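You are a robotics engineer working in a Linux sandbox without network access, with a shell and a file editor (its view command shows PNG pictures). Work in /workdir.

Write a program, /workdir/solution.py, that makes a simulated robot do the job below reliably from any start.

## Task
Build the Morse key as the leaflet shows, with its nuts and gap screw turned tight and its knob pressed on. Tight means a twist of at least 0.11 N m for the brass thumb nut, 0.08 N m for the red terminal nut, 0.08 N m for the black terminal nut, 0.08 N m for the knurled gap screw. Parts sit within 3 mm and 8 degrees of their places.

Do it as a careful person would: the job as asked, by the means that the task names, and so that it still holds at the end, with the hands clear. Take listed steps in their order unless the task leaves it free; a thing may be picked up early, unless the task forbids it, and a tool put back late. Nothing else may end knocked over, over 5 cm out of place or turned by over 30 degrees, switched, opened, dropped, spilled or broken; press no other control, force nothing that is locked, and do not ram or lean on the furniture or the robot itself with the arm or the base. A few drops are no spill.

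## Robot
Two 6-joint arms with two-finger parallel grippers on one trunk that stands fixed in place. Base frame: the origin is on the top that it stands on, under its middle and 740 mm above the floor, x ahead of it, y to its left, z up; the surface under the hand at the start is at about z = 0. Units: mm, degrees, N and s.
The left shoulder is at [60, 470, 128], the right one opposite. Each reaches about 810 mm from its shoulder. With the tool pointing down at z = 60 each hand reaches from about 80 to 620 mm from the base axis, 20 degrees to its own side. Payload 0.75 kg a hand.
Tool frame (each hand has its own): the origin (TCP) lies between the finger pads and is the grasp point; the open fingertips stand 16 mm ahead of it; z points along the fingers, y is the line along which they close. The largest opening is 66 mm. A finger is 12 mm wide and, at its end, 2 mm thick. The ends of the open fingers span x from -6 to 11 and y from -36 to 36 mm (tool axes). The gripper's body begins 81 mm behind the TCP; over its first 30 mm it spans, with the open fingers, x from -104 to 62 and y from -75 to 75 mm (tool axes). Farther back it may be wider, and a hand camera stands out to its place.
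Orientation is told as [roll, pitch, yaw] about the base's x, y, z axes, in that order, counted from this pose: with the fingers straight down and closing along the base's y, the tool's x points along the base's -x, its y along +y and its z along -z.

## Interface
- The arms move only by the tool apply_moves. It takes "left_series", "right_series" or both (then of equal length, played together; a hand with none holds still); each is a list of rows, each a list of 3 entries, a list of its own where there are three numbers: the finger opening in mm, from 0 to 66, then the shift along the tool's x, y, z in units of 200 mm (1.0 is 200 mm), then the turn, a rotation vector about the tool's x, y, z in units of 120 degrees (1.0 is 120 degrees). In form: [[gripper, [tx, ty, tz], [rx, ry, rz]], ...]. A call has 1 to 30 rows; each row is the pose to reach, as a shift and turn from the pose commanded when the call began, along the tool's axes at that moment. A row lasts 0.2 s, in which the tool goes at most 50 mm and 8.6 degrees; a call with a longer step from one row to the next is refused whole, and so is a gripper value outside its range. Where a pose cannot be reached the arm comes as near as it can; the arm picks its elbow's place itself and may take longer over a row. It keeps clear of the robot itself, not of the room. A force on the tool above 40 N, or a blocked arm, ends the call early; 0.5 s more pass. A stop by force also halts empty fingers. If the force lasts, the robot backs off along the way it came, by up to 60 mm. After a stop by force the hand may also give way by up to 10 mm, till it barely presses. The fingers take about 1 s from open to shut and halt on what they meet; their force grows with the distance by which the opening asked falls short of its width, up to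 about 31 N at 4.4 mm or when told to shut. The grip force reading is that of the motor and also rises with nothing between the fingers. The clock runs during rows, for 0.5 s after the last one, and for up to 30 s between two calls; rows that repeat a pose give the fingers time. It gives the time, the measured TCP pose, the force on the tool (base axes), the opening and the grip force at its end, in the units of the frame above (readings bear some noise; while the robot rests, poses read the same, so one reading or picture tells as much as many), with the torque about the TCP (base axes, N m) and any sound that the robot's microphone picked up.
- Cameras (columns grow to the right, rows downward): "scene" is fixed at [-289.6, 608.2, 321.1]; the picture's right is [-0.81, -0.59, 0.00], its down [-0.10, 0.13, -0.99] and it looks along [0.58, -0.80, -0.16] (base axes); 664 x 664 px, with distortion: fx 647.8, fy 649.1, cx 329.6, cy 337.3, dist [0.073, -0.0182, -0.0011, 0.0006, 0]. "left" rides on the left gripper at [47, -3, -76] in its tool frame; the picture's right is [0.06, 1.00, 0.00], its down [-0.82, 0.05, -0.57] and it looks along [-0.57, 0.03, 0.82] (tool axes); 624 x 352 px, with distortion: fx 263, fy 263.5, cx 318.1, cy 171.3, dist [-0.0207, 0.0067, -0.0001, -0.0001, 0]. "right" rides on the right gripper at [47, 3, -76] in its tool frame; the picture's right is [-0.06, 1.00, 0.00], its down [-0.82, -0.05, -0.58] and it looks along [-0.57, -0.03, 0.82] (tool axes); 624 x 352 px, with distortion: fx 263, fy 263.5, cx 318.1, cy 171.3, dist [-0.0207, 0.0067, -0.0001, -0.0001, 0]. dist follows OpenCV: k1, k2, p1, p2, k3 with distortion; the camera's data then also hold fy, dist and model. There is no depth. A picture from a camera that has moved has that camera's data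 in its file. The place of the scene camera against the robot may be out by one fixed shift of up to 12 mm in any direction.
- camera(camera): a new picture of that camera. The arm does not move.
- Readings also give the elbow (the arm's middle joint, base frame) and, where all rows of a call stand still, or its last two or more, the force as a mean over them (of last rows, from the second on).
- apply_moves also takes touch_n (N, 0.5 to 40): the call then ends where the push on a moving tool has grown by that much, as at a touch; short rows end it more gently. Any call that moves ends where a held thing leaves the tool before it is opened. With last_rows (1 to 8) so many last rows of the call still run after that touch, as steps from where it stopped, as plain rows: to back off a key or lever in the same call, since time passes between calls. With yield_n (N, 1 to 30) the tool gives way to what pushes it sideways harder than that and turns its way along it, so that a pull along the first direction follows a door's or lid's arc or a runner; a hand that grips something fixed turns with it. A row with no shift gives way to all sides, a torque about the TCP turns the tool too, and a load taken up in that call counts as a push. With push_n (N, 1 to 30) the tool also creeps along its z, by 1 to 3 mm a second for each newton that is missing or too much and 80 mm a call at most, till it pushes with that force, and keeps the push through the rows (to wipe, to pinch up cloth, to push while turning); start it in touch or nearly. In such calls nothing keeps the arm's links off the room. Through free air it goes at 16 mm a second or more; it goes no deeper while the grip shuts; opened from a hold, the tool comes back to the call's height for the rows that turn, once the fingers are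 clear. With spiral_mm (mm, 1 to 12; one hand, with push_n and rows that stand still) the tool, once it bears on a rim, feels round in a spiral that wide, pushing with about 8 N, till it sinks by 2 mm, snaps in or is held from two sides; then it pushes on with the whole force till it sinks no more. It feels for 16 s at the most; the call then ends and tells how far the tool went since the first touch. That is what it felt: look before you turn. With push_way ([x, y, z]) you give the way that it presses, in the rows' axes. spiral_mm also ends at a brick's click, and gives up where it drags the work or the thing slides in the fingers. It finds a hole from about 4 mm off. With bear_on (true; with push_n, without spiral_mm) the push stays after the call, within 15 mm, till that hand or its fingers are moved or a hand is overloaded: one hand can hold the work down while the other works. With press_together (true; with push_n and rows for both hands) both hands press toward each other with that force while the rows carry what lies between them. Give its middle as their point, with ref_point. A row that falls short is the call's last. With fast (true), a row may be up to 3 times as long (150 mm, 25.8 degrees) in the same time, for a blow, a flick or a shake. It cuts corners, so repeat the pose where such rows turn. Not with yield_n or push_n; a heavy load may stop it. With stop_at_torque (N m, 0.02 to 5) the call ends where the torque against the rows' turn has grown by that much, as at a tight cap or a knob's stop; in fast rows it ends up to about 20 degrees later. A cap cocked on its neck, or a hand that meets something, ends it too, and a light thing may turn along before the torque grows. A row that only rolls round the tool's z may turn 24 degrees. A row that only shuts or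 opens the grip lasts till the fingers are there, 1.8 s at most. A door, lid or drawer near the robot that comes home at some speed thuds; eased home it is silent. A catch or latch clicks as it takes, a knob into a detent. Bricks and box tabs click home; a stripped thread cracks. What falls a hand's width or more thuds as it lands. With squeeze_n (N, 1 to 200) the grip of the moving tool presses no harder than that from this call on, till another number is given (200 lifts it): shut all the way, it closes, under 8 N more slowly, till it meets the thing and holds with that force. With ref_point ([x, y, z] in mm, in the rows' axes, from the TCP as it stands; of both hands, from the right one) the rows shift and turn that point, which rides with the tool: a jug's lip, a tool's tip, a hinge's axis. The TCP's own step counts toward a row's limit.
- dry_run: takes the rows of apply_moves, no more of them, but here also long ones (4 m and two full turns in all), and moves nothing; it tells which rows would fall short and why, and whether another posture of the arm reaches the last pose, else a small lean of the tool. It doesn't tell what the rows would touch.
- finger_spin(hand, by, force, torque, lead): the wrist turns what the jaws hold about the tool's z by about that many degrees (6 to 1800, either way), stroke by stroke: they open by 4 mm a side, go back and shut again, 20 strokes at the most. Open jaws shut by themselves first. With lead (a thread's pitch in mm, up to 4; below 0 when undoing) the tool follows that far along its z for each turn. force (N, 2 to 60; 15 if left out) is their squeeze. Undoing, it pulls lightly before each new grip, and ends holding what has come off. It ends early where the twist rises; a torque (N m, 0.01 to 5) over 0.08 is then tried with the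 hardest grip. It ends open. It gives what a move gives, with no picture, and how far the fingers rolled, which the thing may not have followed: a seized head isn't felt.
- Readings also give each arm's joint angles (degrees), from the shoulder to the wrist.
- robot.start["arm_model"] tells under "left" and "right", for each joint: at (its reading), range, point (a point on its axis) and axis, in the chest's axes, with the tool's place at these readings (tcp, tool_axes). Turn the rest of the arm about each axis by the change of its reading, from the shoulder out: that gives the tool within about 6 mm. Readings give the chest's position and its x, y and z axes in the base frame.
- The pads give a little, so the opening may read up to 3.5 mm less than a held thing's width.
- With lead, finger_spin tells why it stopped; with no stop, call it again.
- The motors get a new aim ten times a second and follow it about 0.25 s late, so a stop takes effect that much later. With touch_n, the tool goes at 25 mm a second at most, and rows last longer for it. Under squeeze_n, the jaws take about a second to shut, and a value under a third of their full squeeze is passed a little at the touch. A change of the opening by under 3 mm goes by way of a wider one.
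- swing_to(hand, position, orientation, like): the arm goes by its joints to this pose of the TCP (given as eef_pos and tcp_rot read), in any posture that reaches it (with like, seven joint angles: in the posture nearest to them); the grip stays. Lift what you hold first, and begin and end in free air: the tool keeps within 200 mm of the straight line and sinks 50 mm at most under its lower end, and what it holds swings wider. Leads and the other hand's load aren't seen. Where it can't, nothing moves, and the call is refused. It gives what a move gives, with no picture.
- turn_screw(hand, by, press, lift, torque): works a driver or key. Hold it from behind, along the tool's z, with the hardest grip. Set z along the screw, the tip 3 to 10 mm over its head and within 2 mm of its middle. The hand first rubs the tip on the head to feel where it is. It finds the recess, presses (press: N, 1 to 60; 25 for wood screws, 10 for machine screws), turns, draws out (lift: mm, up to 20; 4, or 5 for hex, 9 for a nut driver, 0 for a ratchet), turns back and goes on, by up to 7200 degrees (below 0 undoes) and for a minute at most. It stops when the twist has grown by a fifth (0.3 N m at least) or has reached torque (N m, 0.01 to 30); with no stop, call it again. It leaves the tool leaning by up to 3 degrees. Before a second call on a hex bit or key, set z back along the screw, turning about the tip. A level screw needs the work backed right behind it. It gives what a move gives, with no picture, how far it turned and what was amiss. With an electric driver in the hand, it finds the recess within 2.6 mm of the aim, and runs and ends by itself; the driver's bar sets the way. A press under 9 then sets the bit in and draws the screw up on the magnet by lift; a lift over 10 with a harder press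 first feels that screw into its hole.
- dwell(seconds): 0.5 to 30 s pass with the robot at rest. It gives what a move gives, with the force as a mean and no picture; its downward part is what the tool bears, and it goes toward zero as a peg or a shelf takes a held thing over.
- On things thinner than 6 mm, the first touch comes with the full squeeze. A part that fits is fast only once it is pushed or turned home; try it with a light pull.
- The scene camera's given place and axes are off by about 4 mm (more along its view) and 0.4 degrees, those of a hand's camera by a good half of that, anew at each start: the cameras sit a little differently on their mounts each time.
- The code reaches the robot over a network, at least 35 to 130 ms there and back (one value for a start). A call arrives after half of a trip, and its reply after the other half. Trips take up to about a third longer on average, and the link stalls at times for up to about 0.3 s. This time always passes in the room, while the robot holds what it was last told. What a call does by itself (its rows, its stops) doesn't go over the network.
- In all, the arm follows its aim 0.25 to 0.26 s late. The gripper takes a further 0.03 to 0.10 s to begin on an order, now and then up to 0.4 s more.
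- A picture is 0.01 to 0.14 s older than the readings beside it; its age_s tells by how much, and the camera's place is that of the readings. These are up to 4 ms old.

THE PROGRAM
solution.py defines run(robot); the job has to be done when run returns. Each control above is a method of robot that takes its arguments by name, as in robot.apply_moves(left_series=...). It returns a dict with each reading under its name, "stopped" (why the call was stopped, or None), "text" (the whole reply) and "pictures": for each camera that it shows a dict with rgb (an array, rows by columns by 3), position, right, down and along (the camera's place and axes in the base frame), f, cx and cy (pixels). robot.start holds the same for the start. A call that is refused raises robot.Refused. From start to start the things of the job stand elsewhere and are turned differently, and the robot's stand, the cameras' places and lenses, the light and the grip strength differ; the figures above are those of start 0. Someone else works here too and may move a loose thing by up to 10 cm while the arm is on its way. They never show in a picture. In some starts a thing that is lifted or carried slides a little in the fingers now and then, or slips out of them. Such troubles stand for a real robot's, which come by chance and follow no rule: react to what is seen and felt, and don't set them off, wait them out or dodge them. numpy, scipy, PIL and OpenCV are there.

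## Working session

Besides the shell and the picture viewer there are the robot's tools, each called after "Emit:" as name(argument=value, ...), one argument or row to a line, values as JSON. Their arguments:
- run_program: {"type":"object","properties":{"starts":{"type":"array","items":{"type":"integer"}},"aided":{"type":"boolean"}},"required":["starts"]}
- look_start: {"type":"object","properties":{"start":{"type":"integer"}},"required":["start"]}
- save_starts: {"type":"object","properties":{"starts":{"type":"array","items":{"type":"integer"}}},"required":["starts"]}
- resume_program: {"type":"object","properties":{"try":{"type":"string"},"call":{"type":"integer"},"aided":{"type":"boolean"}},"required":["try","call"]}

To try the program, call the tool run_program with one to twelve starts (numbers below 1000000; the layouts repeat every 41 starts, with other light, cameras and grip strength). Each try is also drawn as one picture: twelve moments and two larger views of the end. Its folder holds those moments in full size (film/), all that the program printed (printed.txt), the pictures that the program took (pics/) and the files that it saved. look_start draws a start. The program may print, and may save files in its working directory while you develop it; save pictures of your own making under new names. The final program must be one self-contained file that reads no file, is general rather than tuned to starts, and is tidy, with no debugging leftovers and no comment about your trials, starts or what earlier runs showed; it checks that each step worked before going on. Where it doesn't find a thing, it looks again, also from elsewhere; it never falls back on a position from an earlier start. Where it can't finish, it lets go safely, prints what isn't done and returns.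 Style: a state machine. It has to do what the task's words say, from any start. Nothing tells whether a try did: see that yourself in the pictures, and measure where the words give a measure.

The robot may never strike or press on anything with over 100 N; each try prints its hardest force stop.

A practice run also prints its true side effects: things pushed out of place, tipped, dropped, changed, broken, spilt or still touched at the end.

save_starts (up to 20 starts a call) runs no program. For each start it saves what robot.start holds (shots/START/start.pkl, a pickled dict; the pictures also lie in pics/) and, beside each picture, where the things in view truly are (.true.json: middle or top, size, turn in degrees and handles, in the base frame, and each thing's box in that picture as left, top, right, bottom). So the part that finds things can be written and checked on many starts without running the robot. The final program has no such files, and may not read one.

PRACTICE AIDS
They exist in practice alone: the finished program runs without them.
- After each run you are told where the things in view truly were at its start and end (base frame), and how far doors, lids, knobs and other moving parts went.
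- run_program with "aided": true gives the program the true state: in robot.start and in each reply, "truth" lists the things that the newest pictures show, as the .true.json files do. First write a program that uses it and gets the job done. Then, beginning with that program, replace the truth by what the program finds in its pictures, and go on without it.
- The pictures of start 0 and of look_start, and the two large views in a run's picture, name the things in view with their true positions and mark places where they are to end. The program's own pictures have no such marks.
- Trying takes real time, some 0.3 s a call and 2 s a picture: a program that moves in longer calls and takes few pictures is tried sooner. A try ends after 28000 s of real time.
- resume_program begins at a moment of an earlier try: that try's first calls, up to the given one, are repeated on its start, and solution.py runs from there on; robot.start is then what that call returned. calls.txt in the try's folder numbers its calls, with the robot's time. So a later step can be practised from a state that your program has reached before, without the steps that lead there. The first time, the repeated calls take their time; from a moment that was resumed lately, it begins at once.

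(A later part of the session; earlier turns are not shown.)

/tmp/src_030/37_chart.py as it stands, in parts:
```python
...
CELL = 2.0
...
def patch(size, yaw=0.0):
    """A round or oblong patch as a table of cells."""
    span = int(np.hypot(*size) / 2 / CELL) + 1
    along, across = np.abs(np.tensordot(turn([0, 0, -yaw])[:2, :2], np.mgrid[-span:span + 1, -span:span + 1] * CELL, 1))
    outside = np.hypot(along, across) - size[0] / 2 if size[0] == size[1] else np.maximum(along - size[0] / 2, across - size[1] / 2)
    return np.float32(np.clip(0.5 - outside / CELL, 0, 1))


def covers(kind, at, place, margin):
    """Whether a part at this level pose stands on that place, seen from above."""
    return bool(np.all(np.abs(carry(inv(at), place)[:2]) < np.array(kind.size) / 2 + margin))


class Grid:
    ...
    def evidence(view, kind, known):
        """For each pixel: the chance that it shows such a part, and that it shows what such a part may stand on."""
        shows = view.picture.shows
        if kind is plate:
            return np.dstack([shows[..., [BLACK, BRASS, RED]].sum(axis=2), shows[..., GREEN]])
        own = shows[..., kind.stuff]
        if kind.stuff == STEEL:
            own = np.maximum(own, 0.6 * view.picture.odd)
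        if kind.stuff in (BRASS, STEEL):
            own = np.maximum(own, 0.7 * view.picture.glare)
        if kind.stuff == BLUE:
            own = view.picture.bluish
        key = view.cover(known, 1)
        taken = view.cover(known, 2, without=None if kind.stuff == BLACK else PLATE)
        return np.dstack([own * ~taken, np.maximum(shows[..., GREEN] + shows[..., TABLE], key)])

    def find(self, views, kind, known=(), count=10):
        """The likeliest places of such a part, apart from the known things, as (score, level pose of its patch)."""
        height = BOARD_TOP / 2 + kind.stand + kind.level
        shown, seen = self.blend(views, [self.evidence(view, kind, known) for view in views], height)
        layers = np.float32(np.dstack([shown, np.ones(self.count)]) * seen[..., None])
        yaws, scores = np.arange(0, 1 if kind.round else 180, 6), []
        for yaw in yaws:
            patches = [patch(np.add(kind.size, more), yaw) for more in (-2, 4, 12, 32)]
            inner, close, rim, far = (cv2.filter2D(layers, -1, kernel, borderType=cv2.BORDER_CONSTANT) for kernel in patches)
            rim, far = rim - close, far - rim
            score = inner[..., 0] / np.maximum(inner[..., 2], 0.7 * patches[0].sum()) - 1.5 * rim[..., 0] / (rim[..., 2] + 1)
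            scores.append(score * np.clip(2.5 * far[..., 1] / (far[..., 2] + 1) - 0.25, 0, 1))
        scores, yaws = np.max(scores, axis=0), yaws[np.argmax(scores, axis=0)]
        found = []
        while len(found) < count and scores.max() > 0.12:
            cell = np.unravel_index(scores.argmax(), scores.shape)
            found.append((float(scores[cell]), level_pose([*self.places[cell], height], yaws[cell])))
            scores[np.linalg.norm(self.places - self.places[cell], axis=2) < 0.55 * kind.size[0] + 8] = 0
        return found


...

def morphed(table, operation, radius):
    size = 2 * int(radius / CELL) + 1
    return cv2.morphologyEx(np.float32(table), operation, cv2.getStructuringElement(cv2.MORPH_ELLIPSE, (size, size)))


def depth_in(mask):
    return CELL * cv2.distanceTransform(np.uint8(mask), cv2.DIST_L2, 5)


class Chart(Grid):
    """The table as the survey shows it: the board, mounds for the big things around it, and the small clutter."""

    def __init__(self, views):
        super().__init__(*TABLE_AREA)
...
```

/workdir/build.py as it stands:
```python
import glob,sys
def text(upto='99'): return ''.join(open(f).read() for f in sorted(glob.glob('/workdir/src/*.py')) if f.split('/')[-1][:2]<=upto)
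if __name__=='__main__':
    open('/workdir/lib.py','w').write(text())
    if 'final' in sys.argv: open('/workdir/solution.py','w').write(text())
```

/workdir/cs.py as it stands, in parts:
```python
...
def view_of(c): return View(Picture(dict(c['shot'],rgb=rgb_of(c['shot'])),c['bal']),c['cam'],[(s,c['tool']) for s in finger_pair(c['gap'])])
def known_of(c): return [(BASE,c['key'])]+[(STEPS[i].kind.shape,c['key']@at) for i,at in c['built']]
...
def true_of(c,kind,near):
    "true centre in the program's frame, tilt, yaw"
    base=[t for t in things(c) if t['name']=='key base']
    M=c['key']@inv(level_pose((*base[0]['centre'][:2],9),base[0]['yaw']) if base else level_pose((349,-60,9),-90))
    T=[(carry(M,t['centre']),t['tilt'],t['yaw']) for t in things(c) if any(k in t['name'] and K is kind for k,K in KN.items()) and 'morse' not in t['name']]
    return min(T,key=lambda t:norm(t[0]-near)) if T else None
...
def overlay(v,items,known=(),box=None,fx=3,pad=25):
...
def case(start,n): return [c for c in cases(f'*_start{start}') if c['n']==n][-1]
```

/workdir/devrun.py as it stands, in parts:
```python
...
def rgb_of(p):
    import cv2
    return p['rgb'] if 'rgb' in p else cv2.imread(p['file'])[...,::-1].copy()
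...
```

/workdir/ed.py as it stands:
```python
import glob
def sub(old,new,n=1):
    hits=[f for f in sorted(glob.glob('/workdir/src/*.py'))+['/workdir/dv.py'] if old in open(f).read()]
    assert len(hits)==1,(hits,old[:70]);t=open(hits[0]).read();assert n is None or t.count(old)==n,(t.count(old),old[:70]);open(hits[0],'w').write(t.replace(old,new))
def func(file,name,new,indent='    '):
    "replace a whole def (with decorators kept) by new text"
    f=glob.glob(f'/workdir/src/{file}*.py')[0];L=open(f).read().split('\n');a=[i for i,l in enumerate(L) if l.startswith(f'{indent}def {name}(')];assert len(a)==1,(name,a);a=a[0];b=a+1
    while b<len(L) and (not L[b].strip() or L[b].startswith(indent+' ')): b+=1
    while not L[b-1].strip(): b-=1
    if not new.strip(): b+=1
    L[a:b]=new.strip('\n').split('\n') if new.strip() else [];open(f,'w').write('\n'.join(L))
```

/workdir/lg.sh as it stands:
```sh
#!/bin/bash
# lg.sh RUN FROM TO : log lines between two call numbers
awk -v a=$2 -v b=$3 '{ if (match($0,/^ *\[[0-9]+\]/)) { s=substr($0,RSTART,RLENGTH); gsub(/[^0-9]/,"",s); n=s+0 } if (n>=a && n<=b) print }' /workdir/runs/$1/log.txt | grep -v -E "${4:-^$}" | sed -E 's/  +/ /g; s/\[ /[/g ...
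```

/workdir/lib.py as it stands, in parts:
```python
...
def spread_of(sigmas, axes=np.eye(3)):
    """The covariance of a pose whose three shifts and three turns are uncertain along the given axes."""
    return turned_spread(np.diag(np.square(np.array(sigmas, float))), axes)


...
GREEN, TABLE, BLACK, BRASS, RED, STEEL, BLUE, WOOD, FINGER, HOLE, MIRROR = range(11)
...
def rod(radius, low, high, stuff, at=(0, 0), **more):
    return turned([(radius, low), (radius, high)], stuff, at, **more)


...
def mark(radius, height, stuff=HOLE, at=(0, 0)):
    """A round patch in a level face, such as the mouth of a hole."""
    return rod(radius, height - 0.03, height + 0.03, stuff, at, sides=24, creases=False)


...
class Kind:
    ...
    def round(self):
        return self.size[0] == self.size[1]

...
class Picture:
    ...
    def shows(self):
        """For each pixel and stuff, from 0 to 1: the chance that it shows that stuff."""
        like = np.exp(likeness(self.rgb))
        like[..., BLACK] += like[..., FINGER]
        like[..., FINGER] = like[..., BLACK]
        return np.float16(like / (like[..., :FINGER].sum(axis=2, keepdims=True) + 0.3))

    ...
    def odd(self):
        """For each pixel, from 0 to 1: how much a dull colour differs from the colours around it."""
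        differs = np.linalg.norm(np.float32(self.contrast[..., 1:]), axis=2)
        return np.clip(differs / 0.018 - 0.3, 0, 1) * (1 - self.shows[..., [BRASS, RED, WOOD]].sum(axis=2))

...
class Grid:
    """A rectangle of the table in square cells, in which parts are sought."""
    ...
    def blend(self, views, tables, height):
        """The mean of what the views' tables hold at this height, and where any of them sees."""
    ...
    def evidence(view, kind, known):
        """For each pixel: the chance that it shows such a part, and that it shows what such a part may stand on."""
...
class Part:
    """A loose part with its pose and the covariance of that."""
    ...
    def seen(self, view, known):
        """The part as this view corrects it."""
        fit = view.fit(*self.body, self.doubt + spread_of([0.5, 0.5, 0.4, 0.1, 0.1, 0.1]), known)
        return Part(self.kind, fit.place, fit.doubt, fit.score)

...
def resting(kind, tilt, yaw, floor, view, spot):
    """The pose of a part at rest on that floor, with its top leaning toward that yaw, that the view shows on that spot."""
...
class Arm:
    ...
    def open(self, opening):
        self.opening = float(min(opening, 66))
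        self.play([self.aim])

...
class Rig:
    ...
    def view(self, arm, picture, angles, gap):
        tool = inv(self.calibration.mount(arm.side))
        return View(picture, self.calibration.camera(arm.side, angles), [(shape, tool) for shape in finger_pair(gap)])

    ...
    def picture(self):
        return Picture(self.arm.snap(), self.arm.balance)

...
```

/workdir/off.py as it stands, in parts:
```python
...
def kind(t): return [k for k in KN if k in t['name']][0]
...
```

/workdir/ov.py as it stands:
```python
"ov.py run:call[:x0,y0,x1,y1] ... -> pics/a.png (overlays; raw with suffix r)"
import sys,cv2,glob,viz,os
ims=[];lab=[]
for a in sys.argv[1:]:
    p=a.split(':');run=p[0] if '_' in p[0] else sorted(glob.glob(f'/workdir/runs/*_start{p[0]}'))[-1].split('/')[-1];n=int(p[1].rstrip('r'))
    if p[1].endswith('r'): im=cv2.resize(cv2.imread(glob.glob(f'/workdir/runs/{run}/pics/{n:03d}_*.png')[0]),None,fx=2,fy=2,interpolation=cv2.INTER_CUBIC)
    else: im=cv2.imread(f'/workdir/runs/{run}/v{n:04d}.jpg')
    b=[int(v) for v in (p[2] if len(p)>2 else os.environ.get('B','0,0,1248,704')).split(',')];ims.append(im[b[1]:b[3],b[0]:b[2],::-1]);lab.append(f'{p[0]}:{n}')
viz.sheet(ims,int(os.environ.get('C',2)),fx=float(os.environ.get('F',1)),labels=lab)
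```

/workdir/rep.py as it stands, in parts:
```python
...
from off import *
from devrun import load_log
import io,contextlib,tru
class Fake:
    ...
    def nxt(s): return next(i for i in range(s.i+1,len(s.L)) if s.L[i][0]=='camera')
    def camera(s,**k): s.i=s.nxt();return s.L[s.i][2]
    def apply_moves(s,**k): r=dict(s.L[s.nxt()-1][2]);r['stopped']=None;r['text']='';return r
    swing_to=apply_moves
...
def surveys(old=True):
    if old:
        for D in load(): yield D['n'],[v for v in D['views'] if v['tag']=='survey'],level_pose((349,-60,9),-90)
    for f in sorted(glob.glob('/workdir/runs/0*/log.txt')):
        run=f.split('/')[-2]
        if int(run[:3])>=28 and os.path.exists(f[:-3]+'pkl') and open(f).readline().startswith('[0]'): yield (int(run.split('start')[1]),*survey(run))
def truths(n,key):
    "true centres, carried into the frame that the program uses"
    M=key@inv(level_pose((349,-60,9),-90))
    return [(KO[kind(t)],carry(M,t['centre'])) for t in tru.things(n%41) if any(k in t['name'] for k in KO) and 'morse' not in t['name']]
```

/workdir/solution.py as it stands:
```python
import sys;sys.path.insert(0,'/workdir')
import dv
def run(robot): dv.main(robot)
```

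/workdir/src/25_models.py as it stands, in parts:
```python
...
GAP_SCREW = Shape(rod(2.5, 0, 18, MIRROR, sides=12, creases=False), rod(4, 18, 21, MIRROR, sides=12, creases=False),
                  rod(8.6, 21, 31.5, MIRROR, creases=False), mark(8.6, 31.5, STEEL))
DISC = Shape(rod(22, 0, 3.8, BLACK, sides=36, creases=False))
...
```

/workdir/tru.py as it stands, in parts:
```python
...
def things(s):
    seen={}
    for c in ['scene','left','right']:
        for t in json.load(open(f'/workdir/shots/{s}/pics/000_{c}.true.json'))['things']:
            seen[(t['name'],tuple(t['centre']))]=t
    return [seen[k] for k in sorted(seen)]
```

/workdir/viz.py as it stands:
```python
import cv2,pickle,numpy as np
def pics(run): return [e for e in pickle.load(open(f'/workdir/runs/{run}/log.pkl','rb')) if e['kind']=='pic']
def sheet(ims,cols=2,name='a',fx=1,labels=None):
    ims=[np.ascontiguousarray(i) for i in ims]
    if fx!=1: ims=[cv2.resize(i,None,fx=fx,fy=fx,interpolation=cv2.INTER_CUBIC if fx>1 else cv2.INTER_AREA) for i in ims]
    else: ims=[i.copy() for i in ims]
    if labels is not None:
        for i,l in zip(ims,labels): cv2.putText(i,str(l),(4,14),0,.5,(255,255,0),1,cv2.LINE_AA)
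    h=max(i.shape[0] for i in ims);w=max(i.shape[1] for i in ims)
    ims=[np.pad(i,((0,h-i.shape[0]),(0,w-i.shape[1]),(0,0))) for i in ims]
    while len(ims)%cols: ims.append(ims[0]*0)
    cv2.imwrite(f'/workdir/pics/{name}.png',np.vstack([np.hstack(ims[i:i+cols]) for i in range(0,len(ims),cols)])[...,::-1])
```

View /workdir/pics/a.png

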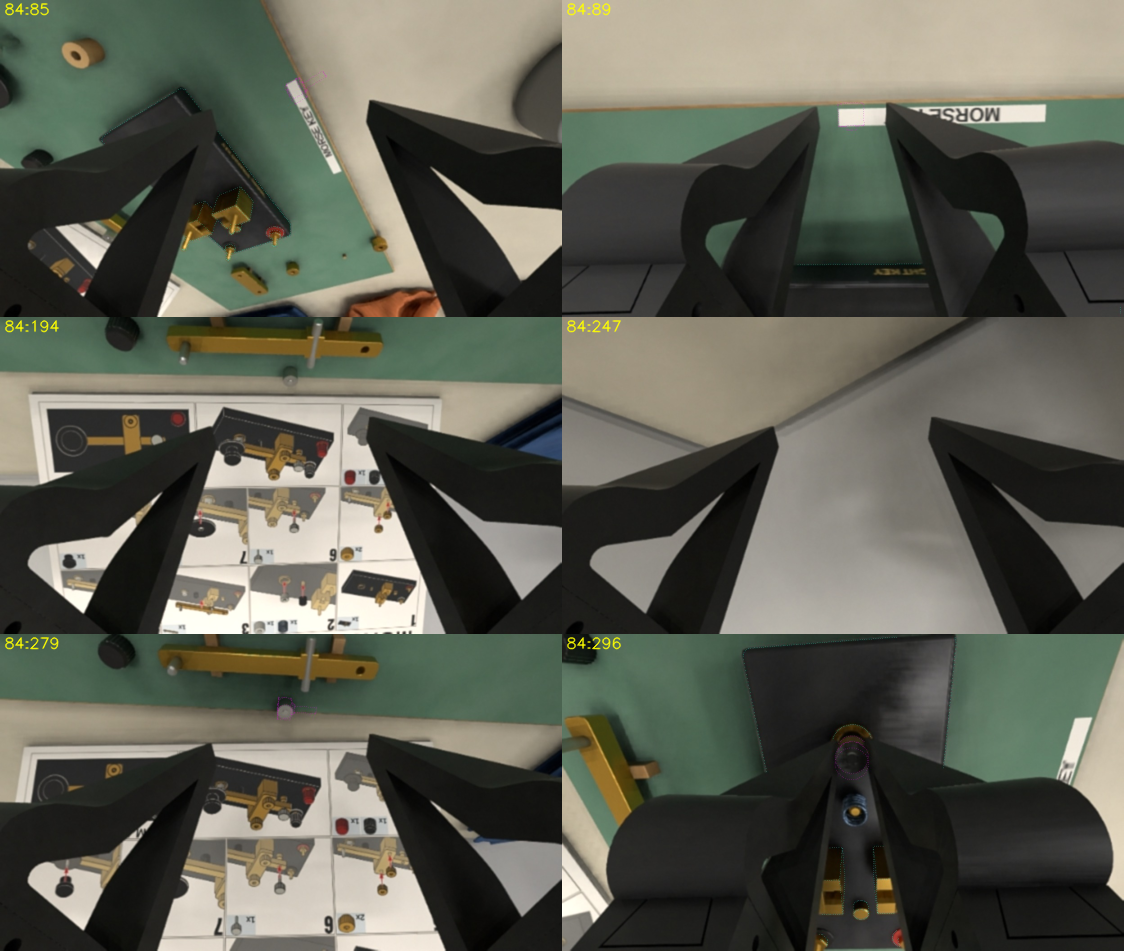

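```bash
cd /workdir; grep -h -B1 -A8 "stir 1.5" runs/029*/log.txt runs/030*/log.txt | grep -E "stir|go in" | cut -c1-40 | tr '\n' ';' | sed -E 's/ lead [-0-9]+ tilt [0-9.]+//g; s/  +/ /g; s/ stir 1.5/\nstir 1.5/g' | cut -c1-170 | head -50
```

```text
stir 1.5 h 44.2 P6; stir 2.3 h 44.1 P5; stir 3.2 h 44.0 P4;lever: it didn't go in;
stir 1.5 h 40.2 P6; stir 2.3 h 40.1 P4; stir 3.2 h 40.1 P3;
stir 1.5 h 38.2 P-1;
stir 1.5 h 23.9 P-2;
stir 1.5 h 43.9 P7; stir 2.3 h 43.8 P7; stir 3.2 h 40.2 P-0;
stir 1.5 h 42.8 P4; stir 2.3 h 42.4 P3; stir 3.2 h 40.1 P3;
stir 1.5 h 60.9 P-2;
stir 1.5 h 70.9 P8; stir 2.3 h 71.2 P-3; stir 3.2 h 70.7 P-2;brass thumb nut: it didn't go in;
stir 1.5 h 59.9 P5; stir 2.3 h 59.4 P2; stir 3.2 h 58.8 P6;finger disc: it didn't go in;
stir 1.5 h 24.4 P5; stir 2.3 h 22.1 P-2;
stir 1.5 h 26.4 P4; stir 2.3 h 26.5 P5; stir 3.2 h 26.4 P4;contact stud: it didn't go in;
stir 1.5 h 26.4 P7; stir 2.3 h 26.5 P5; stir 3.2 h 26.4 P7;contact stud: it didn't go in;
stir 1.5 h 65.5 P3;
stir 1.5 h 37.2 P-4;
stir 1.5 h 53.3 P2;
stir 1.5 h 45.2 P7; stir 2.3 h 44.9 P6; stir 3.2 h 44.8 P4;lever: it didn't go in;
stir 1.5 h 57.0 P-3;
stir 1.5 h 40.6 P6; stir 2.3 h 40.5 P-0; stir 3.2 h 40.0 P6;black terminal nut: it didn't go in;
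```

```bash
cd /workdir; W=170 N=48 ./lg.sh 030_start84 1060 1125 'base |identify|sightings'
```

```text
 [1060] settle x2 miss [0. 0.5 0. ] P1 lead 0 tilt 0.3 r151
 [1061] shut gap 16.6
 [1062] seen s21 q0.67 c [64.9 -259.5 9.7] tilt 1 true [66, -259, 9] z0 0.0 tilt 0 yaw -74.0
 [1062] seen s22 q0.69 c [65. -259.7 9.3] tilt 1 true [66, -259, 9] z0 0.0 tilt 0 yaw -74.0
[1063] t=1566 red terminal nut: INSERT
 [1065] seen s17 q0.54 c [315.7 19.1 74.2] tilt 1 key [-82.5 -34.2 56.7] true [315, 22, 73] z0 65.0 tilt 1 yaw -74.0
 [1065] seen s17 q0.54 c [315.7 19.1 74.2] tilt 1 key [-82.5 -34.2 56.7] true [315, 22, 73] z0 65.0 tilt 1 yaw -74.0
 [1068] settle x3 miss [-0.2 0.2 2.6] P0 lead -7 tilt 0.6 r55
 [1069] seen s17 q0.51 c [318.1 20.6 62.7] tilt 1 key [-84.1 -31.7 45.3] true [317, 23, 61] z0 53.0 tilt 1 yaw -75.0
 [1069] seen s17 q0.51 c [318.1 20.6 62.8] tilt 1 key [-84.1 -31.7 45.3] true [317, 23, 61] z0 53.0 tilt 1 yaw -75.0
 [1076] settle x7 miss [0.7 -1.1 1.1] P-3 lead -8 tilt 0.6 r55
 [1079] bear_down x3 miss [0.1 -0.8 2.4] P-1 lead -6 tilt 0.3 r56
 [1082] bear_down x3 miss [0.2 -1. -1.6] P6 lead -1 tilt 0.3 r57
 push -2 z 62.3 P-7 lead -11 tilt 0.3
[1085] t=1589 red terminal nut: CHECK
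 lever q0.34 n269 [9.9 -0.1 36. ] [-0.1 -0.2 0.3]
 [1086] seen s11 q0.67 c [317.9 21.3 49.6] tilt 1 key [-84.7 -31.7 32.1] true [316, 24, 50] z0 42.0 tilt 0 yaw -78.0
 [1086] seen s19 q0.68 c [316.5 24.7 57.2] tilt 17 key [-90.4 -34.2 40.1] true [316, 24, 50] z0 42.0 tilt 0 yaw -78.0
red terminal nut: it didn't stay in its place
[1086] t=1589 red terminal nut: GRASP
 plan right yaw 105 lean 11 grip 6 open 34 cost 0.5 joints [59. 40. 59. 11. 73. -45.] 0.6s
 [1088] seen s13 q0.53 c [317.1 22.8 50.5] tilt 26 key [-89.3 -33.9 33.8] true [316, 24, 50] z0 42.0 tilt 0 yaw -78.0
 [1090] seen s16 q0.57 c [317.1 22.9 50.9] tilt 26 key [-89.3 -34. 34.3] true [316, 24, 50] z0 42.0 tilt 0 yaw -78.0
 [1090] seen s5 q0.31 c [317.1 23.3 47. ] tilt 175 key [-86.9 -33. 46.3] true [316, 24, 50] z0 42.0 tilt 0 yaw -78.0
 [1092] settle x2 miss [0.1 -0.1 -1. ] P1 lead -4 tilt 0.4 r68
 [1094] settle x2 miss [0.3 -0.3 -0.5] P0 lead -4 tilt 0.4 r69
 [1095] shut gap 17.5
 [1096] seen s-2 q0.25 c [317.2 22.6 50.7] tilt 26 key [-89. -33.8 34.1] true [316, 24, 50] z0 42.0 tilt 0 yaw -78.0
 [1096] seen s5 q0.32 c [317.9 19.8 52. ] tilt 15 key [-84.7 -32.6 34.8] true [316, 24, 50] z0 42.0 tilt 0 yaw -78.0
[1097] t=1607 red terminal nut: INSERT
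red terminal nut: a move ended early (stopped in row 3 (right hand): the held thing left the tool; the commanded pose is now the measured one)
[1098] t=1608 red terminal nut: RECOVER
 [1099] shut gap 0.0
red terminal nut: it has left the fingers
[1102] t=1614 red terminal nut: SEEK
[1105] t=1622 red terminal nut: GRASP
 plan left yaw -75 lean 0 grip 0 open 34 cost 4.1 joints [-61. 39. 65. 2. 77. 11.] 0.9s
 [1107] seen s-7 q0.07 c [315.6 13.4 38.1] tilt 0 key [-76.3 -33.2 20.7] true [315, 23, 50] z0 42.0 tilt 0 yaw -80.0
red terminal nut: it is gone
[1108] t=1628 red terminal nut: SEEK
[1110] t=1631 red terminal nut: GRASP
 plan left yaw 135 lean 6 grip 6 open 34 cost 6.9 joints [-61. 36. 72. 4. 68. 161.] 1.0s
 [1112] seen s-11 q0.01 c [324.9 8.1 36.5] tilt 0 key [-71.1 -23.4 19.1] true [315, 23, 50] z0 42.0 tilt 0 yaw -80.0
red terminal nut: it is gone
[1113] t=1641 red terminal nut: SEEK
[1115] t=1647 red terminal nut: GRASP
 plan left yaw 135 lean 0 grip 0 open 34 cost 6.6 joints [-61. 38. 67. 2. 76. 162.] 0.9s
 [1117] seen s-2 q0.22 c [317.7 18. 44.6] tilt 0 key [-80.9 -30.5 27.2] true [315, 23, 50] z0 42.0 tilt 0 yaw -80.0
```

```bash
cd /workdir; export OMP_NUM_THREADS=1; grep -l "left the" runs/02[5-9]*/log.txt runs/030*/log.txt | while read f; do grep -n -B3 "left the tool" $f | grep -E "t=|left the" | cut -c1-90 | tr '\n' ' ' | sed "s#^#$(basename $(dirname $f)) #"; echo; done | cut -c1-260; ls -d runs/02[5-9]* runs/030* | wc -l; cat tru.py | head; python3 - <<'E'
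import tru,numpy as np
P=np.array([t['centre'] for n in range(41) for t in tru.things(n) if any(k in t['name'] for k in('stud','spring','nut','gap','knob'))])
print(len(P),P.min(0),P.max(0),np.sort(np.hypot(P[:,0],P[:,1]))[[0,1,2,-3,-2,-1]]);print(P[P[:,0]>500].tolist())
E
```

```text
029_start41 94-[116] t=166 lever: INSERT 95:lever: a move ended early (stopped in row 3 (right hand): the held thing left the tool; 
029_start57 237:brass thumb nut: a move ended early (stopped in row 7 (right hand): the held thing lef 
030_start84 781-[1097] t=1607 red terminal nut: INSERT 782:red terminal nut: a move ended early (stopped in row 3 (right hand): the held thing le 852:red terminal nut: a move ended early (stopped in row 7 (left hand): the held thing lef 
36
import json
def things(s):
    seen={}
    for c in ['scene','left','right']:
        for t in json.load(open(f'/workdir/shots/{s}/pics/000_{c}.true.json'))['things']:
            seen[(t['name'],tuple(t['centre']))]=t
    return [seen[k] for k in sorted(seen)]
327 [  58. -433.    6.] [549. 246.  25.] [ 94.81033699  99.3680029  128.24975634 582.72549284 594.25415438
 598.06521384]
[[518.0, -260.0, 23.0], [549.0, -126.0, 9.0], [525.0, -52.0, 16.0], [547.0, 112.0, 9.0], [522.0, -99.0, 16.0], [505.0, 46.0, 16.0], [520.0, -263.0, 25.0], [543.0, -32.0, 7.0], [548.0, -70.0, 6.0], [507.0, 90.0, 16.0], [513.0, -268.0, 18.0], [508.0, -239.0, 18.0], [512.0, 155.0, 16.0], [539.0, -69.0, 16.0], [522.0, 121.0, 16.0], [525.0, -251.0, 18.0], [509.0, 123.0, 16.0], [529.0, -279.0, 23.0], [503.0, -280.0, 18.0], [518.0, -179.0, 23.0]]
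```

```bash
cd /workdir; W=190 N=14 ./lg.sh 030_start100 615 660 'base |CHECK|t=.*(SEEK|GRASP)|sightings'; grep sightings runs/030_start100/log.txt | grep -o "'knob': [^]]*]" ; grep -n "identify knob" runs/030_start100/log.txt | grep -E "c \[ *(39|40|41)[0-9]" | cut -c1-150
```

```text
 lever q0.18 n381 [10. -0. 36.1] [0.3 0.2 -0.3]
 [617] seen s46 q0.31 c [350.9 -128.9 56.4] tilt 2 key [71.1 -0.9 45.5] true [349, -130, 57] z0 55.0 tilt 0 yaw 161.0
 [617] seen s49 q0.32 c [350.9 -128.9 56.1] tilt 4 key [71. -0.9 45.2] true [349, -130, 57] z0 55.0 tilt 0 yaw 161.0
[617] t=898 finger disc: NEXT
finger disc: done
 [619] identify knob s-3 c [408. -432.7 12.5] tilt 74 head 96 true [407, -433, 12] z0 -10.0 tilt 73 yaw 0.0
knob: not at the place where it was seen
[619] t=902 knob: SURVEY
[649] t=929 knob: CHART
 [651] identify knob s-6 c [406.8 -431.3 14.1] tilt 0 head -0 true [407, -433, 12] z0 -10.0 tilt 73 yaw 0.0
knob: not at the place where it was seen
 [653] identify knob s-6 c [408.2 -431.8 12.5] tilt 74 head 91 true [407, -433, 12] z0 -10.0 tilt 73 yaw 0.0
knob: not at the place where it was seen
[653] t=939 knob: SURVEY
'knob': [(0.41, 404, -418), (0.17, 418, -484)]
'knob': [(0.45, 404, -416), (0.15, 418, -484)]
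'knob': [(0.68, 346, -320), (0.4, 36, 354)]
'knob': [(0.53, 404, -422), (0.18, 430, -504)]
'knob': [(0.34, 160, -480), (0.26, 408, -414)]
'knob': [(0.45, 404, -416), (0.15, 420, -486)]
'knob': [(0.66, 348, -320), (0.28, 426, 242)]
441:  [619] identify knob s-3 c [ 408.  -432.7   12.5] tilt 74 head 96 true [407.0, -433.0, 12.0] z0 -10.0 tilt 73 yaw 0.0
448:  [651] identify knob s-6 c [ 406.8 -431.3   14.1] tilt 0 head -0 true [407.0, -433.0, 12.0] z0 -10.0 tilt 73 yaw 0.0
452:  [653] identify knob s-6 c [ 408.2 -431.8   12.5] tilt 74 head 91 true [407.0, -433.0, 12.0] z0 -10.0 tilt 73 yaw 0.0
513:  [779] identify knob s-8 c [ 404.9 -428.2   14.2] tilt 0 head -0 true [407.0, -433.0, 12.0] z0 -10.0 tilt 73 yaw 0.0
521:  [811] identify knob s-3 c [ 408.7 -432.5   12.7] tilt 74 head 97 true [407.0, -433.0, 12.0] z0 -10.0 tilt 73 yaw 0.0
543:  [851] identify knob s-8 c [ 409.4 -431.7   12.3] tilt 74 head 95 true [407.0, -433.0, 12.0] z0 -10.0 tilt 73 yaw 0.0
553:  [860] identify knob s-9 c [395.4 384.5  12.3] tilt 74 head -112 true [407.0, -433.0, 12.0] z0 -10.0 tilt 73 yaw 0.0
```

```bash
cd /workdir; export OMP_NUM_THREADS=1; B=380,60,880,420 F=1 C=2 python3 ov.py 100:619 100:653 95:88 95:86 2>&1 | tail -1;  W=190 N=24 ./lg.sh 030_start95 82 200 'base |CHECK|t=.*(SEEK|GRASP)|sightings|settle|identify gap'
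```

```text
 [84] identify contact stud s6 c [219.3 -18.8 15.4] tilt 90 head -1 true [548, -70, 6] z0 -2.0 tilt 90 yaw -62.0
 plan right yaw -1 lean 24 grip 66 open 29 cost 3.5 joints [61. 39. 73. 21. 78. 57.] 0.5s
 [86] seen s0 q0.06 c [219.1 -18.8 15.5] tilt 90 true [548, -70, 6] z0 -2.0 tilt 90 yaw -62.0
 [88] seen s3 q0.09 c [220. -19. 15.7] tilt 90 true [548, -70, 6] z0 -2.0 tilt 90 yaw -62.0
 [93] shut gap 0.1
contact stud: the fingers didn't close on it
 [97] identify contact stud s4 c [219.4 -114.9 15.6] tilt 90 head 4 true [548, -70, 6] z0 -2.0 tilt 90 yaw -62.0
 [97] identify contact stud s6 c [218.2 -83. 15.4] tilt 90 head -92 true [548, -70, 6] z0 -2.0 tilt 90 yaw -62.0
 [97] identify contact stud s3 c [219.5 -101.5 15.2] tilt 90 head 1 true [548, -70, 6] z0 -2.0 tilt 90 yaw -62.0
contact stud: not at the place where it was seen
 [99] identify contact stud s9 c [219. -98.1 15.4] tilt 90 head 179 true [548, -70, 6] z0 -2.0 tilt 90 yaw -62.0
 [99] identify contact stud s9 c [219.2 -69. 15.5] tilt 90 head 179 true [548, -70, 6] z0 -2.0 tilt 90 yaw -62.0
 plan right yaw 179 lean 42 grip 48 open 29 cost 4.9 joints [88. 25. 107. -51. 58. -57.] 0.4s
 [101] seen s7 q0.13 c [219.4 -69.5 16. ] tilt 90 true [548, -70, 6] z0 -2.0 tilt 90 yaw -62.0
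 [103] seen s9 q0.14 c [219.4 -69.5 15.9] tilt 90 true [548, -70, 6] z0 -2.0 tilt 90 yaw -62.0
 [109] shut gap 0.1
contact stud: the fingers didn't close on it
 [113] identify contact stud s5 c [215.5 -114.6 15.3] tilt 90 head 94 true [548, -70, 6] z0 -2.0 tilt 90 yaw -62.0
 plan left yaw 94 lean 36 grip 54 open 29 cost 1.6 joints [-72. 35. 86. -20. 24. -152.] 0.3s
 [116] seen s-4 q0.02 c [215.7 -114.6 15.1] tilt 90 true [548, -70, 6] z0 -2.0 tilt 90 yaw -62.0
contact stud: it is gone
 [120] identify contact stud s3 c [214.5 -347.8 10.9] tilt 90 head -1 true [548, -70, 6] z0 -2.0 tilt 90 yaw -62.0
 [120] identify contact stud s-1 c [259.3 -347.9 15.3] tilt 90 head 88 true [548, -70, 6] z0 -2.0 tilt 90 yaw -62.0
contact stud: not at the place where it was seen
```

```bash
cd /workdir; export OMP_NUM_THREADS=1; W=190 N=16 ./lg.sh 030_start95 150 200 'base |CHECK|t=.*(SEEK|GRASP)|sightings|settle|identify gap'; B=380,60,880,420 F=1 C=2 python3 ov.py 100:619 100:653 95:152 95:156 2>&1 | tail -1
```

```text
[150] t=224 contact stud: CHART
 [152] identify contact stud s9 c [544.5 -70.9 6.1] tilt 90 head 28 true [548, -70, 6] z0 -2.0 tilt 90 yaw -62.0
 plan right yaw -152 lean 18 grip 108 open 29 cost 4.6 joints [41. 49. 54. -4. 57. -164.] 0.5s
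 [154] seen s19 q0.24 c [544.8 -70. 5.4] tilt 90 true [548, -70, 6] z0 -2.0 tilt 90 yaw -62.0
 [156] seen s19 q0.22 c [544.9 -70.1 5.2] tilt 90 true [548, -70, 6] z0 -2.0 tilt 90 yaw -62.0
 [164] shut gap 11.8
 [165] seen s16 q0.22 c [544.7 -69.7 5.6] tilt 91 true [548, -70, 6] z0 -2.0 tilt 90 yaw -64.0
 [165] seen s20 q0.26 c [544.5 -69.8 5.6] tilt 94 true [548, -70, 6] z0 -2.0 tilt 90 yaw -64.0
[166] t=260 contact stud: SET_DOWN
 set down at [262. 8. 15.5] tilt 90 lean 22 cost 1.0 [69. 26. 96. -5. 34. -167.]
 [172] bear_down x2 miss [-0.1 -0.1 -1.9] P4 lead 6 tilt 0.7 r96
 push -2 z 26.5 P0 lead 1 tilt 0.5
 [179] identify contact stud s7 c [266.8 13.8 15.4] tilt 90 head 60 true [269, 14, 15] z0 7.0 tilt 90 yaw -30.0
 plan right yaw 60 lean 12 grip 102 open 29 cost 0.3 joints [68. 32. 82. -2. 51. 10.] 0.4s
 [182] seen s11 q0.16 c [266.6 13.7 15.1] tilt 90 true [269, 14, 15] z0 7.0 tilt 90 yaw -30.0
 [184] seen s13 q0.17 c [266.4 13.8 15.1] tilt 90 true [269, 14, 15] z0 7.0 tilt 90 yaw -30.0
```

View /workdir/pics/a.png

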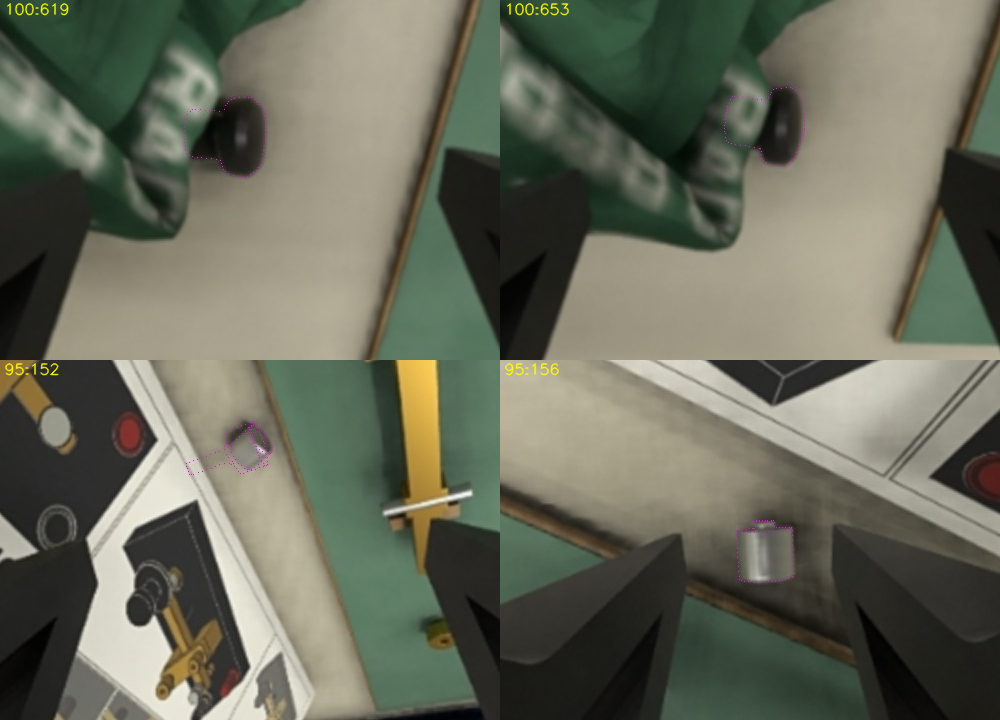

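```bash
cd /workdir; export OMP_NUM_THREADS=1 OPENBLAS_NUM_THREADS=1; cat t7.py; cat off.py | head -30; ls runs/*/sv.pkl | wc -l; ls -d runs/02[89]* runs/030* | wc -l
```

```text
"survey scores: true part vs best false one, per kind"
from rep import *
import sys,collections
from multiprocessing import Pool
def one(a):
    n,V,key=a;V=[view(v) for v in V];T=truths(n,key);o={}
    for K in (spring,stud,thumb_nut,gap_screw,knob,black_nut,red_nut,disc):
        F=Grid(*TABLE_AREA).find(V,K,[(BASE,key)]);C=[c for k,c in T if k is K]
        tr=min((max([s for s,a in F if norm((a[:3,3]-c)[:2])<15],default=0) for c in C),default=-.01)
        fa=[(s,a) for s,a in F if all(norm((a[:3,3]-c)[:2])>max(20,k.size[0]/2+5) for k,c in T)]
        o[K.name.split()[0][:3]+K.name.split()[-1][:2]]=f'{tr*100:3.0f}/{fa[0][0]*100 if fa else 0:2.0f}'
    return n,o
S=[s for s in surveys(len(sys.argv)<2) if len(sys.argv)<2 or s[0] in eval(sys.argv[1])]
for i,(n,o) in enumerate(Pool(2).imap(one,S)):
    if not i: print('  ',*[f'{k:6s}' for k in o])
    print(f'{n:2d}',*o.values(),flush=True)
"offline data: calibrated views"
from lib import *
import pickle,glob,viz,os
np.set_printoptions(precision=2,suppress=True,linewidth=170)
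KN=dict(stud='STUD',spring='SPRING',thumb='THUMB_NUT',gap='GAP_SCREW',knob='KNOB',red='RED_NUT',black='BLACK_NUT',disc='DISC',lever='LEVER',bridge='BRIDGE')
def kind(t): return [k for k in KN if k in t['name']][0]
def raw():
    for f in sorted(glob.glob('/workdir/runs/02[56]_*/data.pkl'),key=lambda f:int(f.split('start')[1].split('/')[0])):
        D=pickle.load(open(f,'rb'));D['n']=int(f.split('start')[1].split('/')[0]);yield D
def green(rgb):
    c=rgb[::3,::3].reshape(-1,3).astype(float);t=tone(c)
    return c[(t[:,1]<-.05)&(t[:,1]>-.17)&(t[:,0]>5.0)&(np.abs(t[:,2]-.04)<.06)]
def calibrate(D):
    st=D['start'];ch={k:Chain(st,k) for k in('left','right')}
    C=Calibration(ch,{k:inv(read_tool(st,k))@read_camera(st['pictures'][k]) for k in ch});C.place_key(level_pose((349,-60,9),-90));C.spread[C.KEY,C.KEY]*=1e-4
    for k in ch:
        V=[v for v in D['views'] if v['side']==k];bal=np.array([84,110,90])/np.median(np.vstack([green(v['shot']['rgb']) for v in V if v['tag']=='survey']),0);last=None
        for v in [v for v in V if v['tag']=='base']+[v for v in V if v['tag']!='base']:
            v['bal']=bal;P=Picture(v['shot'],bal);q=v['angles'];C.fade(k,0 if last is None else np.abs(q-last).sum());last=q
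            w,ro=finger_pair(v['gap']);pr=lambda x:inv(C.mount(k,x));at,S=C.expect(k,pr)
            if v['tag']=='base':
                f=Fit(P,w,at,S,[(ro,at)],lambda p:p[:,2]>-22)
                if f.quality>.35: C.learn(k,pr,f);at=pr(C.state)
            pr=lambda x:inv(C.camera(k,q,x))@C.key(x);b,S=C.expect(k,pr);f=Fit(P,BASE,b,S,[(w,at),(ro,at)]);v['bq']=(f.quality,f.length)
            if f.quality>.35 and f.length>200: C.learn(k,pr,f)
            v['cam']=C.camera(k,q);v['tool']=at
    D['C']=C
def load():
    if not os.path.exists('/workdir/off.pkl'):
        A=list(raw())
8
22
```

```bash
cd /workdir; export OMP_NUM_THREADS=1 OPENBLAS_NUM_THREADS=1
python3 - <<'E'
from ed import *
t=open('rep.py').read()
t=t.replace('''return s.L[s.i][2]
''','''r=s.L[s.i][2];r['pictures']={c:dict(p,rgb=rgb_of(p)) for c,p in r['pictures'].items()};return r
''',1).replace('from devrun import load_log','from devrun import load_log,rgb_of')
open('rep.py','w').write(t)
t=open('t7.py').read()
open('t7.py','w').write(t.replace("S=[s for s in surveys(len(sys.argv)<2) if len(sys.argv)<2 or s[0] in eval(sys.argv[1])]","S=list(surveys(len(sys.argv)<2))").replace("(spring,stud,thumb_nut,gap_screw,knob,black_nut,red_nut,disc)","(spring,stud,thumb_nut,gap_screw,knob,black_nut)"))
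E
python3 t7.py new > /tmp/old.txt 2>&1; tail -3 /tmp/old.txt
python3 - <<'E'
from ed import *
sub('''        layers = np.float32(np.dstack([shown, np.ones(self.count)]) * seen[..., None])
''','''        if kind.stuff == STEEL:
            shown[..., 0] = without_strips(shown[..., 0])
        layers = np.float32(np.dstack([shown, np.ones(self.count)]) * seen[..., None])
''')
sub('''def covers(kind, at''','''def morphed(table, operation, radius):
    size = 2 * int(radius / CELL) + 1
    return cv2.morphologyEx(np.float32(table), operation, cv2.getStructuringElement(cv2.MORPH_ELLIPSE, (size, size)))


def without_strips(table):
    """The table less what runs on in a straight line for 56 mm or more, as edges and labels do."""
    joined = morphed(table, cv2.MORPH_CLOSE, 6)
    strips = np.max([cv2.morphologyEx(joined, cv2.MORPH_OPEN, np.uint8(patch((56, 2), yaw) > 0.45)) for yaw in range(0, 180, 6)], axis=0)
    return (table - morphed(strips, cv2.MORPH_DILATE, 2)).clip(0)


def covers(kind, at''')
t=open('src/37_chart.py').read();a=t.rindex('def morphed');b=t.index('def depth_in');open('src/37_chart.py','w').write(t[:a]+t[b:])
sub('''rod(8.6, 21, 31.5, MIRROR, creases=False), mark(8.6, 31.5, STEEL))''','''rod(8.7, 21, 31.8, MIRROR, creases=False), mark(8.7, 31.8, STEEL))''')
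E
python3 build.py; python3 t7.py new > /tmp/new.txt 2>&1; paste <(cut -c1-4,11-17,25-31 /tmp/old.txt) <(cut -c1-60 /tmp/new.txt)
```

```text
92  69/54  76/36  52/29  84/35  73/15  76/20
95  71/46   0/41  73/28  60/36  77/20  72/19
98  87/46  87/38  78/ 0  79/30  73/17   0/21
   cconst  gapsc  	   coisp  const  branu  gapsc  knokn  blanu 
15   68/44  57/40 	15  48/38  69/29  76/26  56/23  62/13  66/17
38   -1/83  63/71 	38  34/86  -1/84  35/30  58/70  76/18  81/20
41   56/38  74/39 	41  63/45   0/35  51/29  46/32  67/22  70/23
43    0/37  79/40 	43  78/39  24/31  80/28  52/30  80/15  71/17
51   79/36  96/39 	51  69/32  76/31   0/29  95/32  74/18  80/22
52   39/42  86/38 	52  50/40  28/31  46/32  86/34  81/16  57/24
57   82/43  80/42 	57  92/45  82/35  78/ 0  79/33  77/20   0/22
67   65/35  65/41 	67  80/42  63/30  47/32  59/28  77/22  67/22
100   58/40  81/36	100  66/46  55/28  76/32  82/31  41/17  83/19
108   79/42  75/37	108  73/49  76/31  65/35  65/26  82/16  70/21
119   79/36  81/31	119  80/49  75/28  77/27  78/21  66/21  58/25
83   57/34  52/34 	83  62/41  43/29  42/28  23/24  53/20  72/25
84    0/37  77/34 	84  73/47  20/29  79/30  53/27  80/15  72/25
92   76/36  84/35 	92  69/54  72/30  52/29  78/27  73/15  76/20
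95    0/41  60/36 	95  71/46   0/26  73/28  64/23  77/20  72/19
98   87/38  79/30 	98  87/46  86/31  78/ 0  76/25  73/17   0/21
```

```bash
cd /workdir; export OMP_NUM_THREADS=1 OPENBLAS_NUM_THREADS=1
cat > t12.py <<'E'
from rep import *
ims=[]
for n,V,key in surveys(False):
    if n not in(41,83,84,95): continue
    K=gap_screw if n==83 else stud
    V=[view(v) for v in V];c=[c for k,c in truths(n,key) if k is K][0];g=Grid(c-70,c+70);h=BOARD_TOP/2+K.level
    sh,seen=g.blend(V,[g.evidence(v,K,[(BASE,key)]) for v in V],h);rgb,_=g.blend(V,[v.picture.rgb for v in V],h)
    gr=lambda a:np.uint8(np.dstack([a.clip(0,1)*255]*3))
    ims+=[np.uint8(rgb.clip(0,255)),gr(sh[...,0]),gr(without_strips(sh[...,0]))]
viz.sheet(ims,6,fx=2.8)
E
python3 t12.py
```

```text
(no output)
```

View /workdir/pics/a.png

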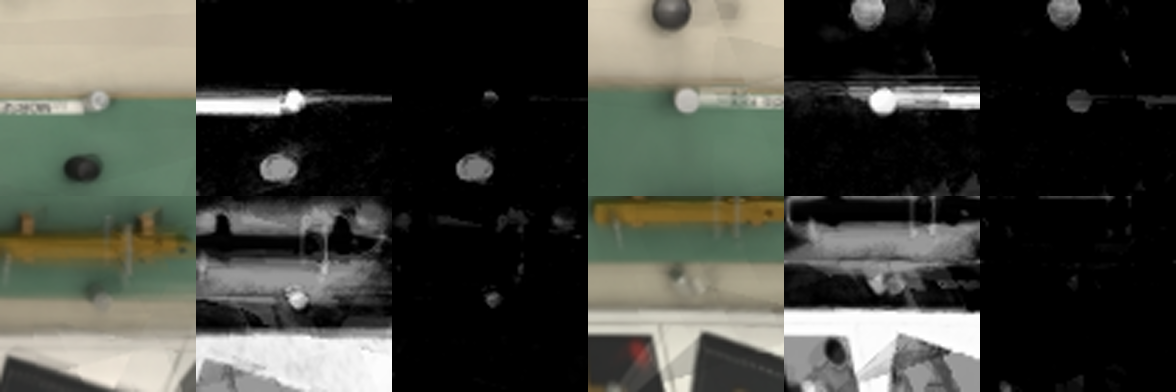

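```bash
cd /workdir; export OMP_NUM_THREADS=1 OPENBLAS_NUM_THREADS=1
python3 - <<'E'
from ed import *
sub('''        if kind.stuff == STEEL:
            shown[..., 0] = without_strips(shown[..., 0])
''','')
func('37','without_strips','',indent='')
sub("(1 - self.shows[..., [BRASS, RED, WOOD]].sum(axis=2))","(1 - self.shows[..., [BRASS, RED, WOOD, GREEN]].sum(axis=2))")
E
python3 build.py; python3 t7.py new > /tmp/new.txt 2>&1; paste <(cut -c1-4,11-17,25-31 /tmp/old.txt) <(cut -c1-4,11-17,25-31 /tmp/new.txt); grep -n -B3 -A3 "^def covers" src/37*
```

```text
   cconst  gapsc  	   cconst  gapsc  
15   68/44  57/40 	15   77/47  57/48 
38   -1/83  63/71 	38   -1/83  75/71 
41   56/38  74/39 	41   63/41  88/39 
43    0/37  79/40 	43   49/43  91/40 
51   79/36  96/39 	51   91/41  96/45 
52   39/42  86/38 	52   50/47  96/42 
57   82/43  80/42 	57   82/43  87/47 
67   65/35  65/41 	67   80/38  65/45 
100   58/40  81/36	100   78/49  95/41
108   79/42  75/37	108   86/50  75/42
119   79/36  81/31	119   90/42  82/31
83   57/34  52/34 	83   57/39  64/36 
84    0/37  77/34 	84   46/44  89/35 
92   76/36  84/35 	92   89/43  84/38 
95    0/41  60/36 	95    0/44  86/34 
98   87/38  79/30 	98   87/41  93/31 
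20-
21-
22-
23:def covers(kind, at, place, margin):
24-    """Whether a part at this level pose stands on that place, seen from above."""
25-    return bool(np.all(np.abs(carry(inv(at), place)[:2]) < np.array(kind.size) / 2 + margin))
26-
```

```bash
cd /workdir; export OMP_NUM_THREADS=1 OPENBLAS_NUM_THREADS=1
W=170 N=22 ./lg.sh 030_start108 518 556 'base |CHECK|t=.*(SEEK|GRASP)|sightings|identify con'
python3 - <<'E'
from cs import *
import viz
ims=[]
for n in(523,525,530,532):
    try: c=case(108,n)
    except IndexError: continue
    v=view_of(c);t=true_of(c,gap_screw,np.array([142,-18,16.]))[0];R=[]
    for tilt,fl in((0,0),(180,0),(90,0)):
        best=max((Part(gap_screw,resting(gap_screw,tilt,yaw,fl,v,t*[1,1,0]+[0,0,8]),spread_of([2,2,1,1,1,12 if tilt==90 else .1])).seen(v,known_of(c)) for yaw in(range(0,360,30) if tilt==90 else [0])),key=lambda p:p.score);R.append(best)
    print(n,[round(p.score,1) for p in R]);ims.append(overlay(v,[(*R[1].body,(255,0,255))],fx=4))
viz.sheet(ims,4)
E
```

```text
 lever q0.48 n298 [10. -0.2 36. ] [-0.4 -0. -0.1]
 [518] seen s14 q0.31 c [376.9 -42.3 69.8] tilt 1 key [-16. 27.5 54. ] true [378, -44, 70] z0 63.0 tilt 0 yaw -170.0
 [518] seen s15 q0.31 c [376.9 -42.2 69.5] tilt 2 key [-16.2 27.2 53.7] true [378, -44, 70] z0 63.0 tilt 0 yaw -170.0
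[518] t=752 brass thumb nut: NEXT
brass thumb nut: done
 [521] identify gap screw s3 c [228.5 1.5 11.5] tilt 90 head 179 true [142, -18, 16] z0 0.0 tilt 180 yaw -70.0
gap screw: not at the place where it was seen
 [524] identify gap screw s5 c [138.9 -22.7 15.6] tilt 0 head -0 true [142, -18, 16] z0 0.0 tilt 180 yaw -70.0
 plan right yaw -60 lean 0 grip 0 open 34 cost 0.2 joints [79. 26. 90. 0. 65. 138.] 0.4s
 [526] seen s-14 q0.02 c [139. -22.5 15.4] tilt 0 true [142, -18, 16] z0 0.0 tilt 180 yaw -70.0
gap screw: it is gone
 [529] identify gap screw s7 c [139.8 -25.1 15.7] tilt 0 head -0 true [142, -18, 16] z0 0.0 tilt 180 yaw -70.0
 plan right yaw 60 lean 6 grip 6 open 34 cost 1.2 joints [78. 30. 83. 2. 73. 16.] 0.4s
 [531] seen s-4 q0.13 c [139.6 -24.8 15.7] tilt 0 true [142, -18, 16] z0 0.0 tilt 180 yaw -70.0
 [533] seen s-6 q0.13 c [139.1 -24.5 15.6] tilt 0 true [142, -18, 16] z0 0.0 tilt 180 yaw -70.0
gap screw: it is gone
 [536] identify gap screw s8 c [143.1 -24.5 15.6] tilt 0 head -0 true [142, -18, 16] z0 0.0 tilt 180 yaw -70.0
 plan right yaw 75 lean 0 grip 0 open 34 cost 0.4 joints [79. 27. 89. -0. 65. 3.] 0.4s
 [538] seen s-7 q0.10 c [142.7 -24.5 15.4] tilt 0 true [142, -18, 16] z0 0.0 tilt 180 yaw -70.0
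gap screw: it is gone
 [541] identify gap screw s4 c [134.2 -25.1 15.6] tilt 0 head -0 true [142, -18, 16] z0 0.0 tilt 180 yaw -70.0
gap screw: not at the place where it was seenTraceback (most recent call last):
  File "<stdin>", line 11, in <module>
  File "/workdir/viz.py", line 9, in sheet
    h=max(i.shape[0] for i in ims);w=max(i.shape[1] for i in ims)
ValueError: max() iterable argument is empty
```

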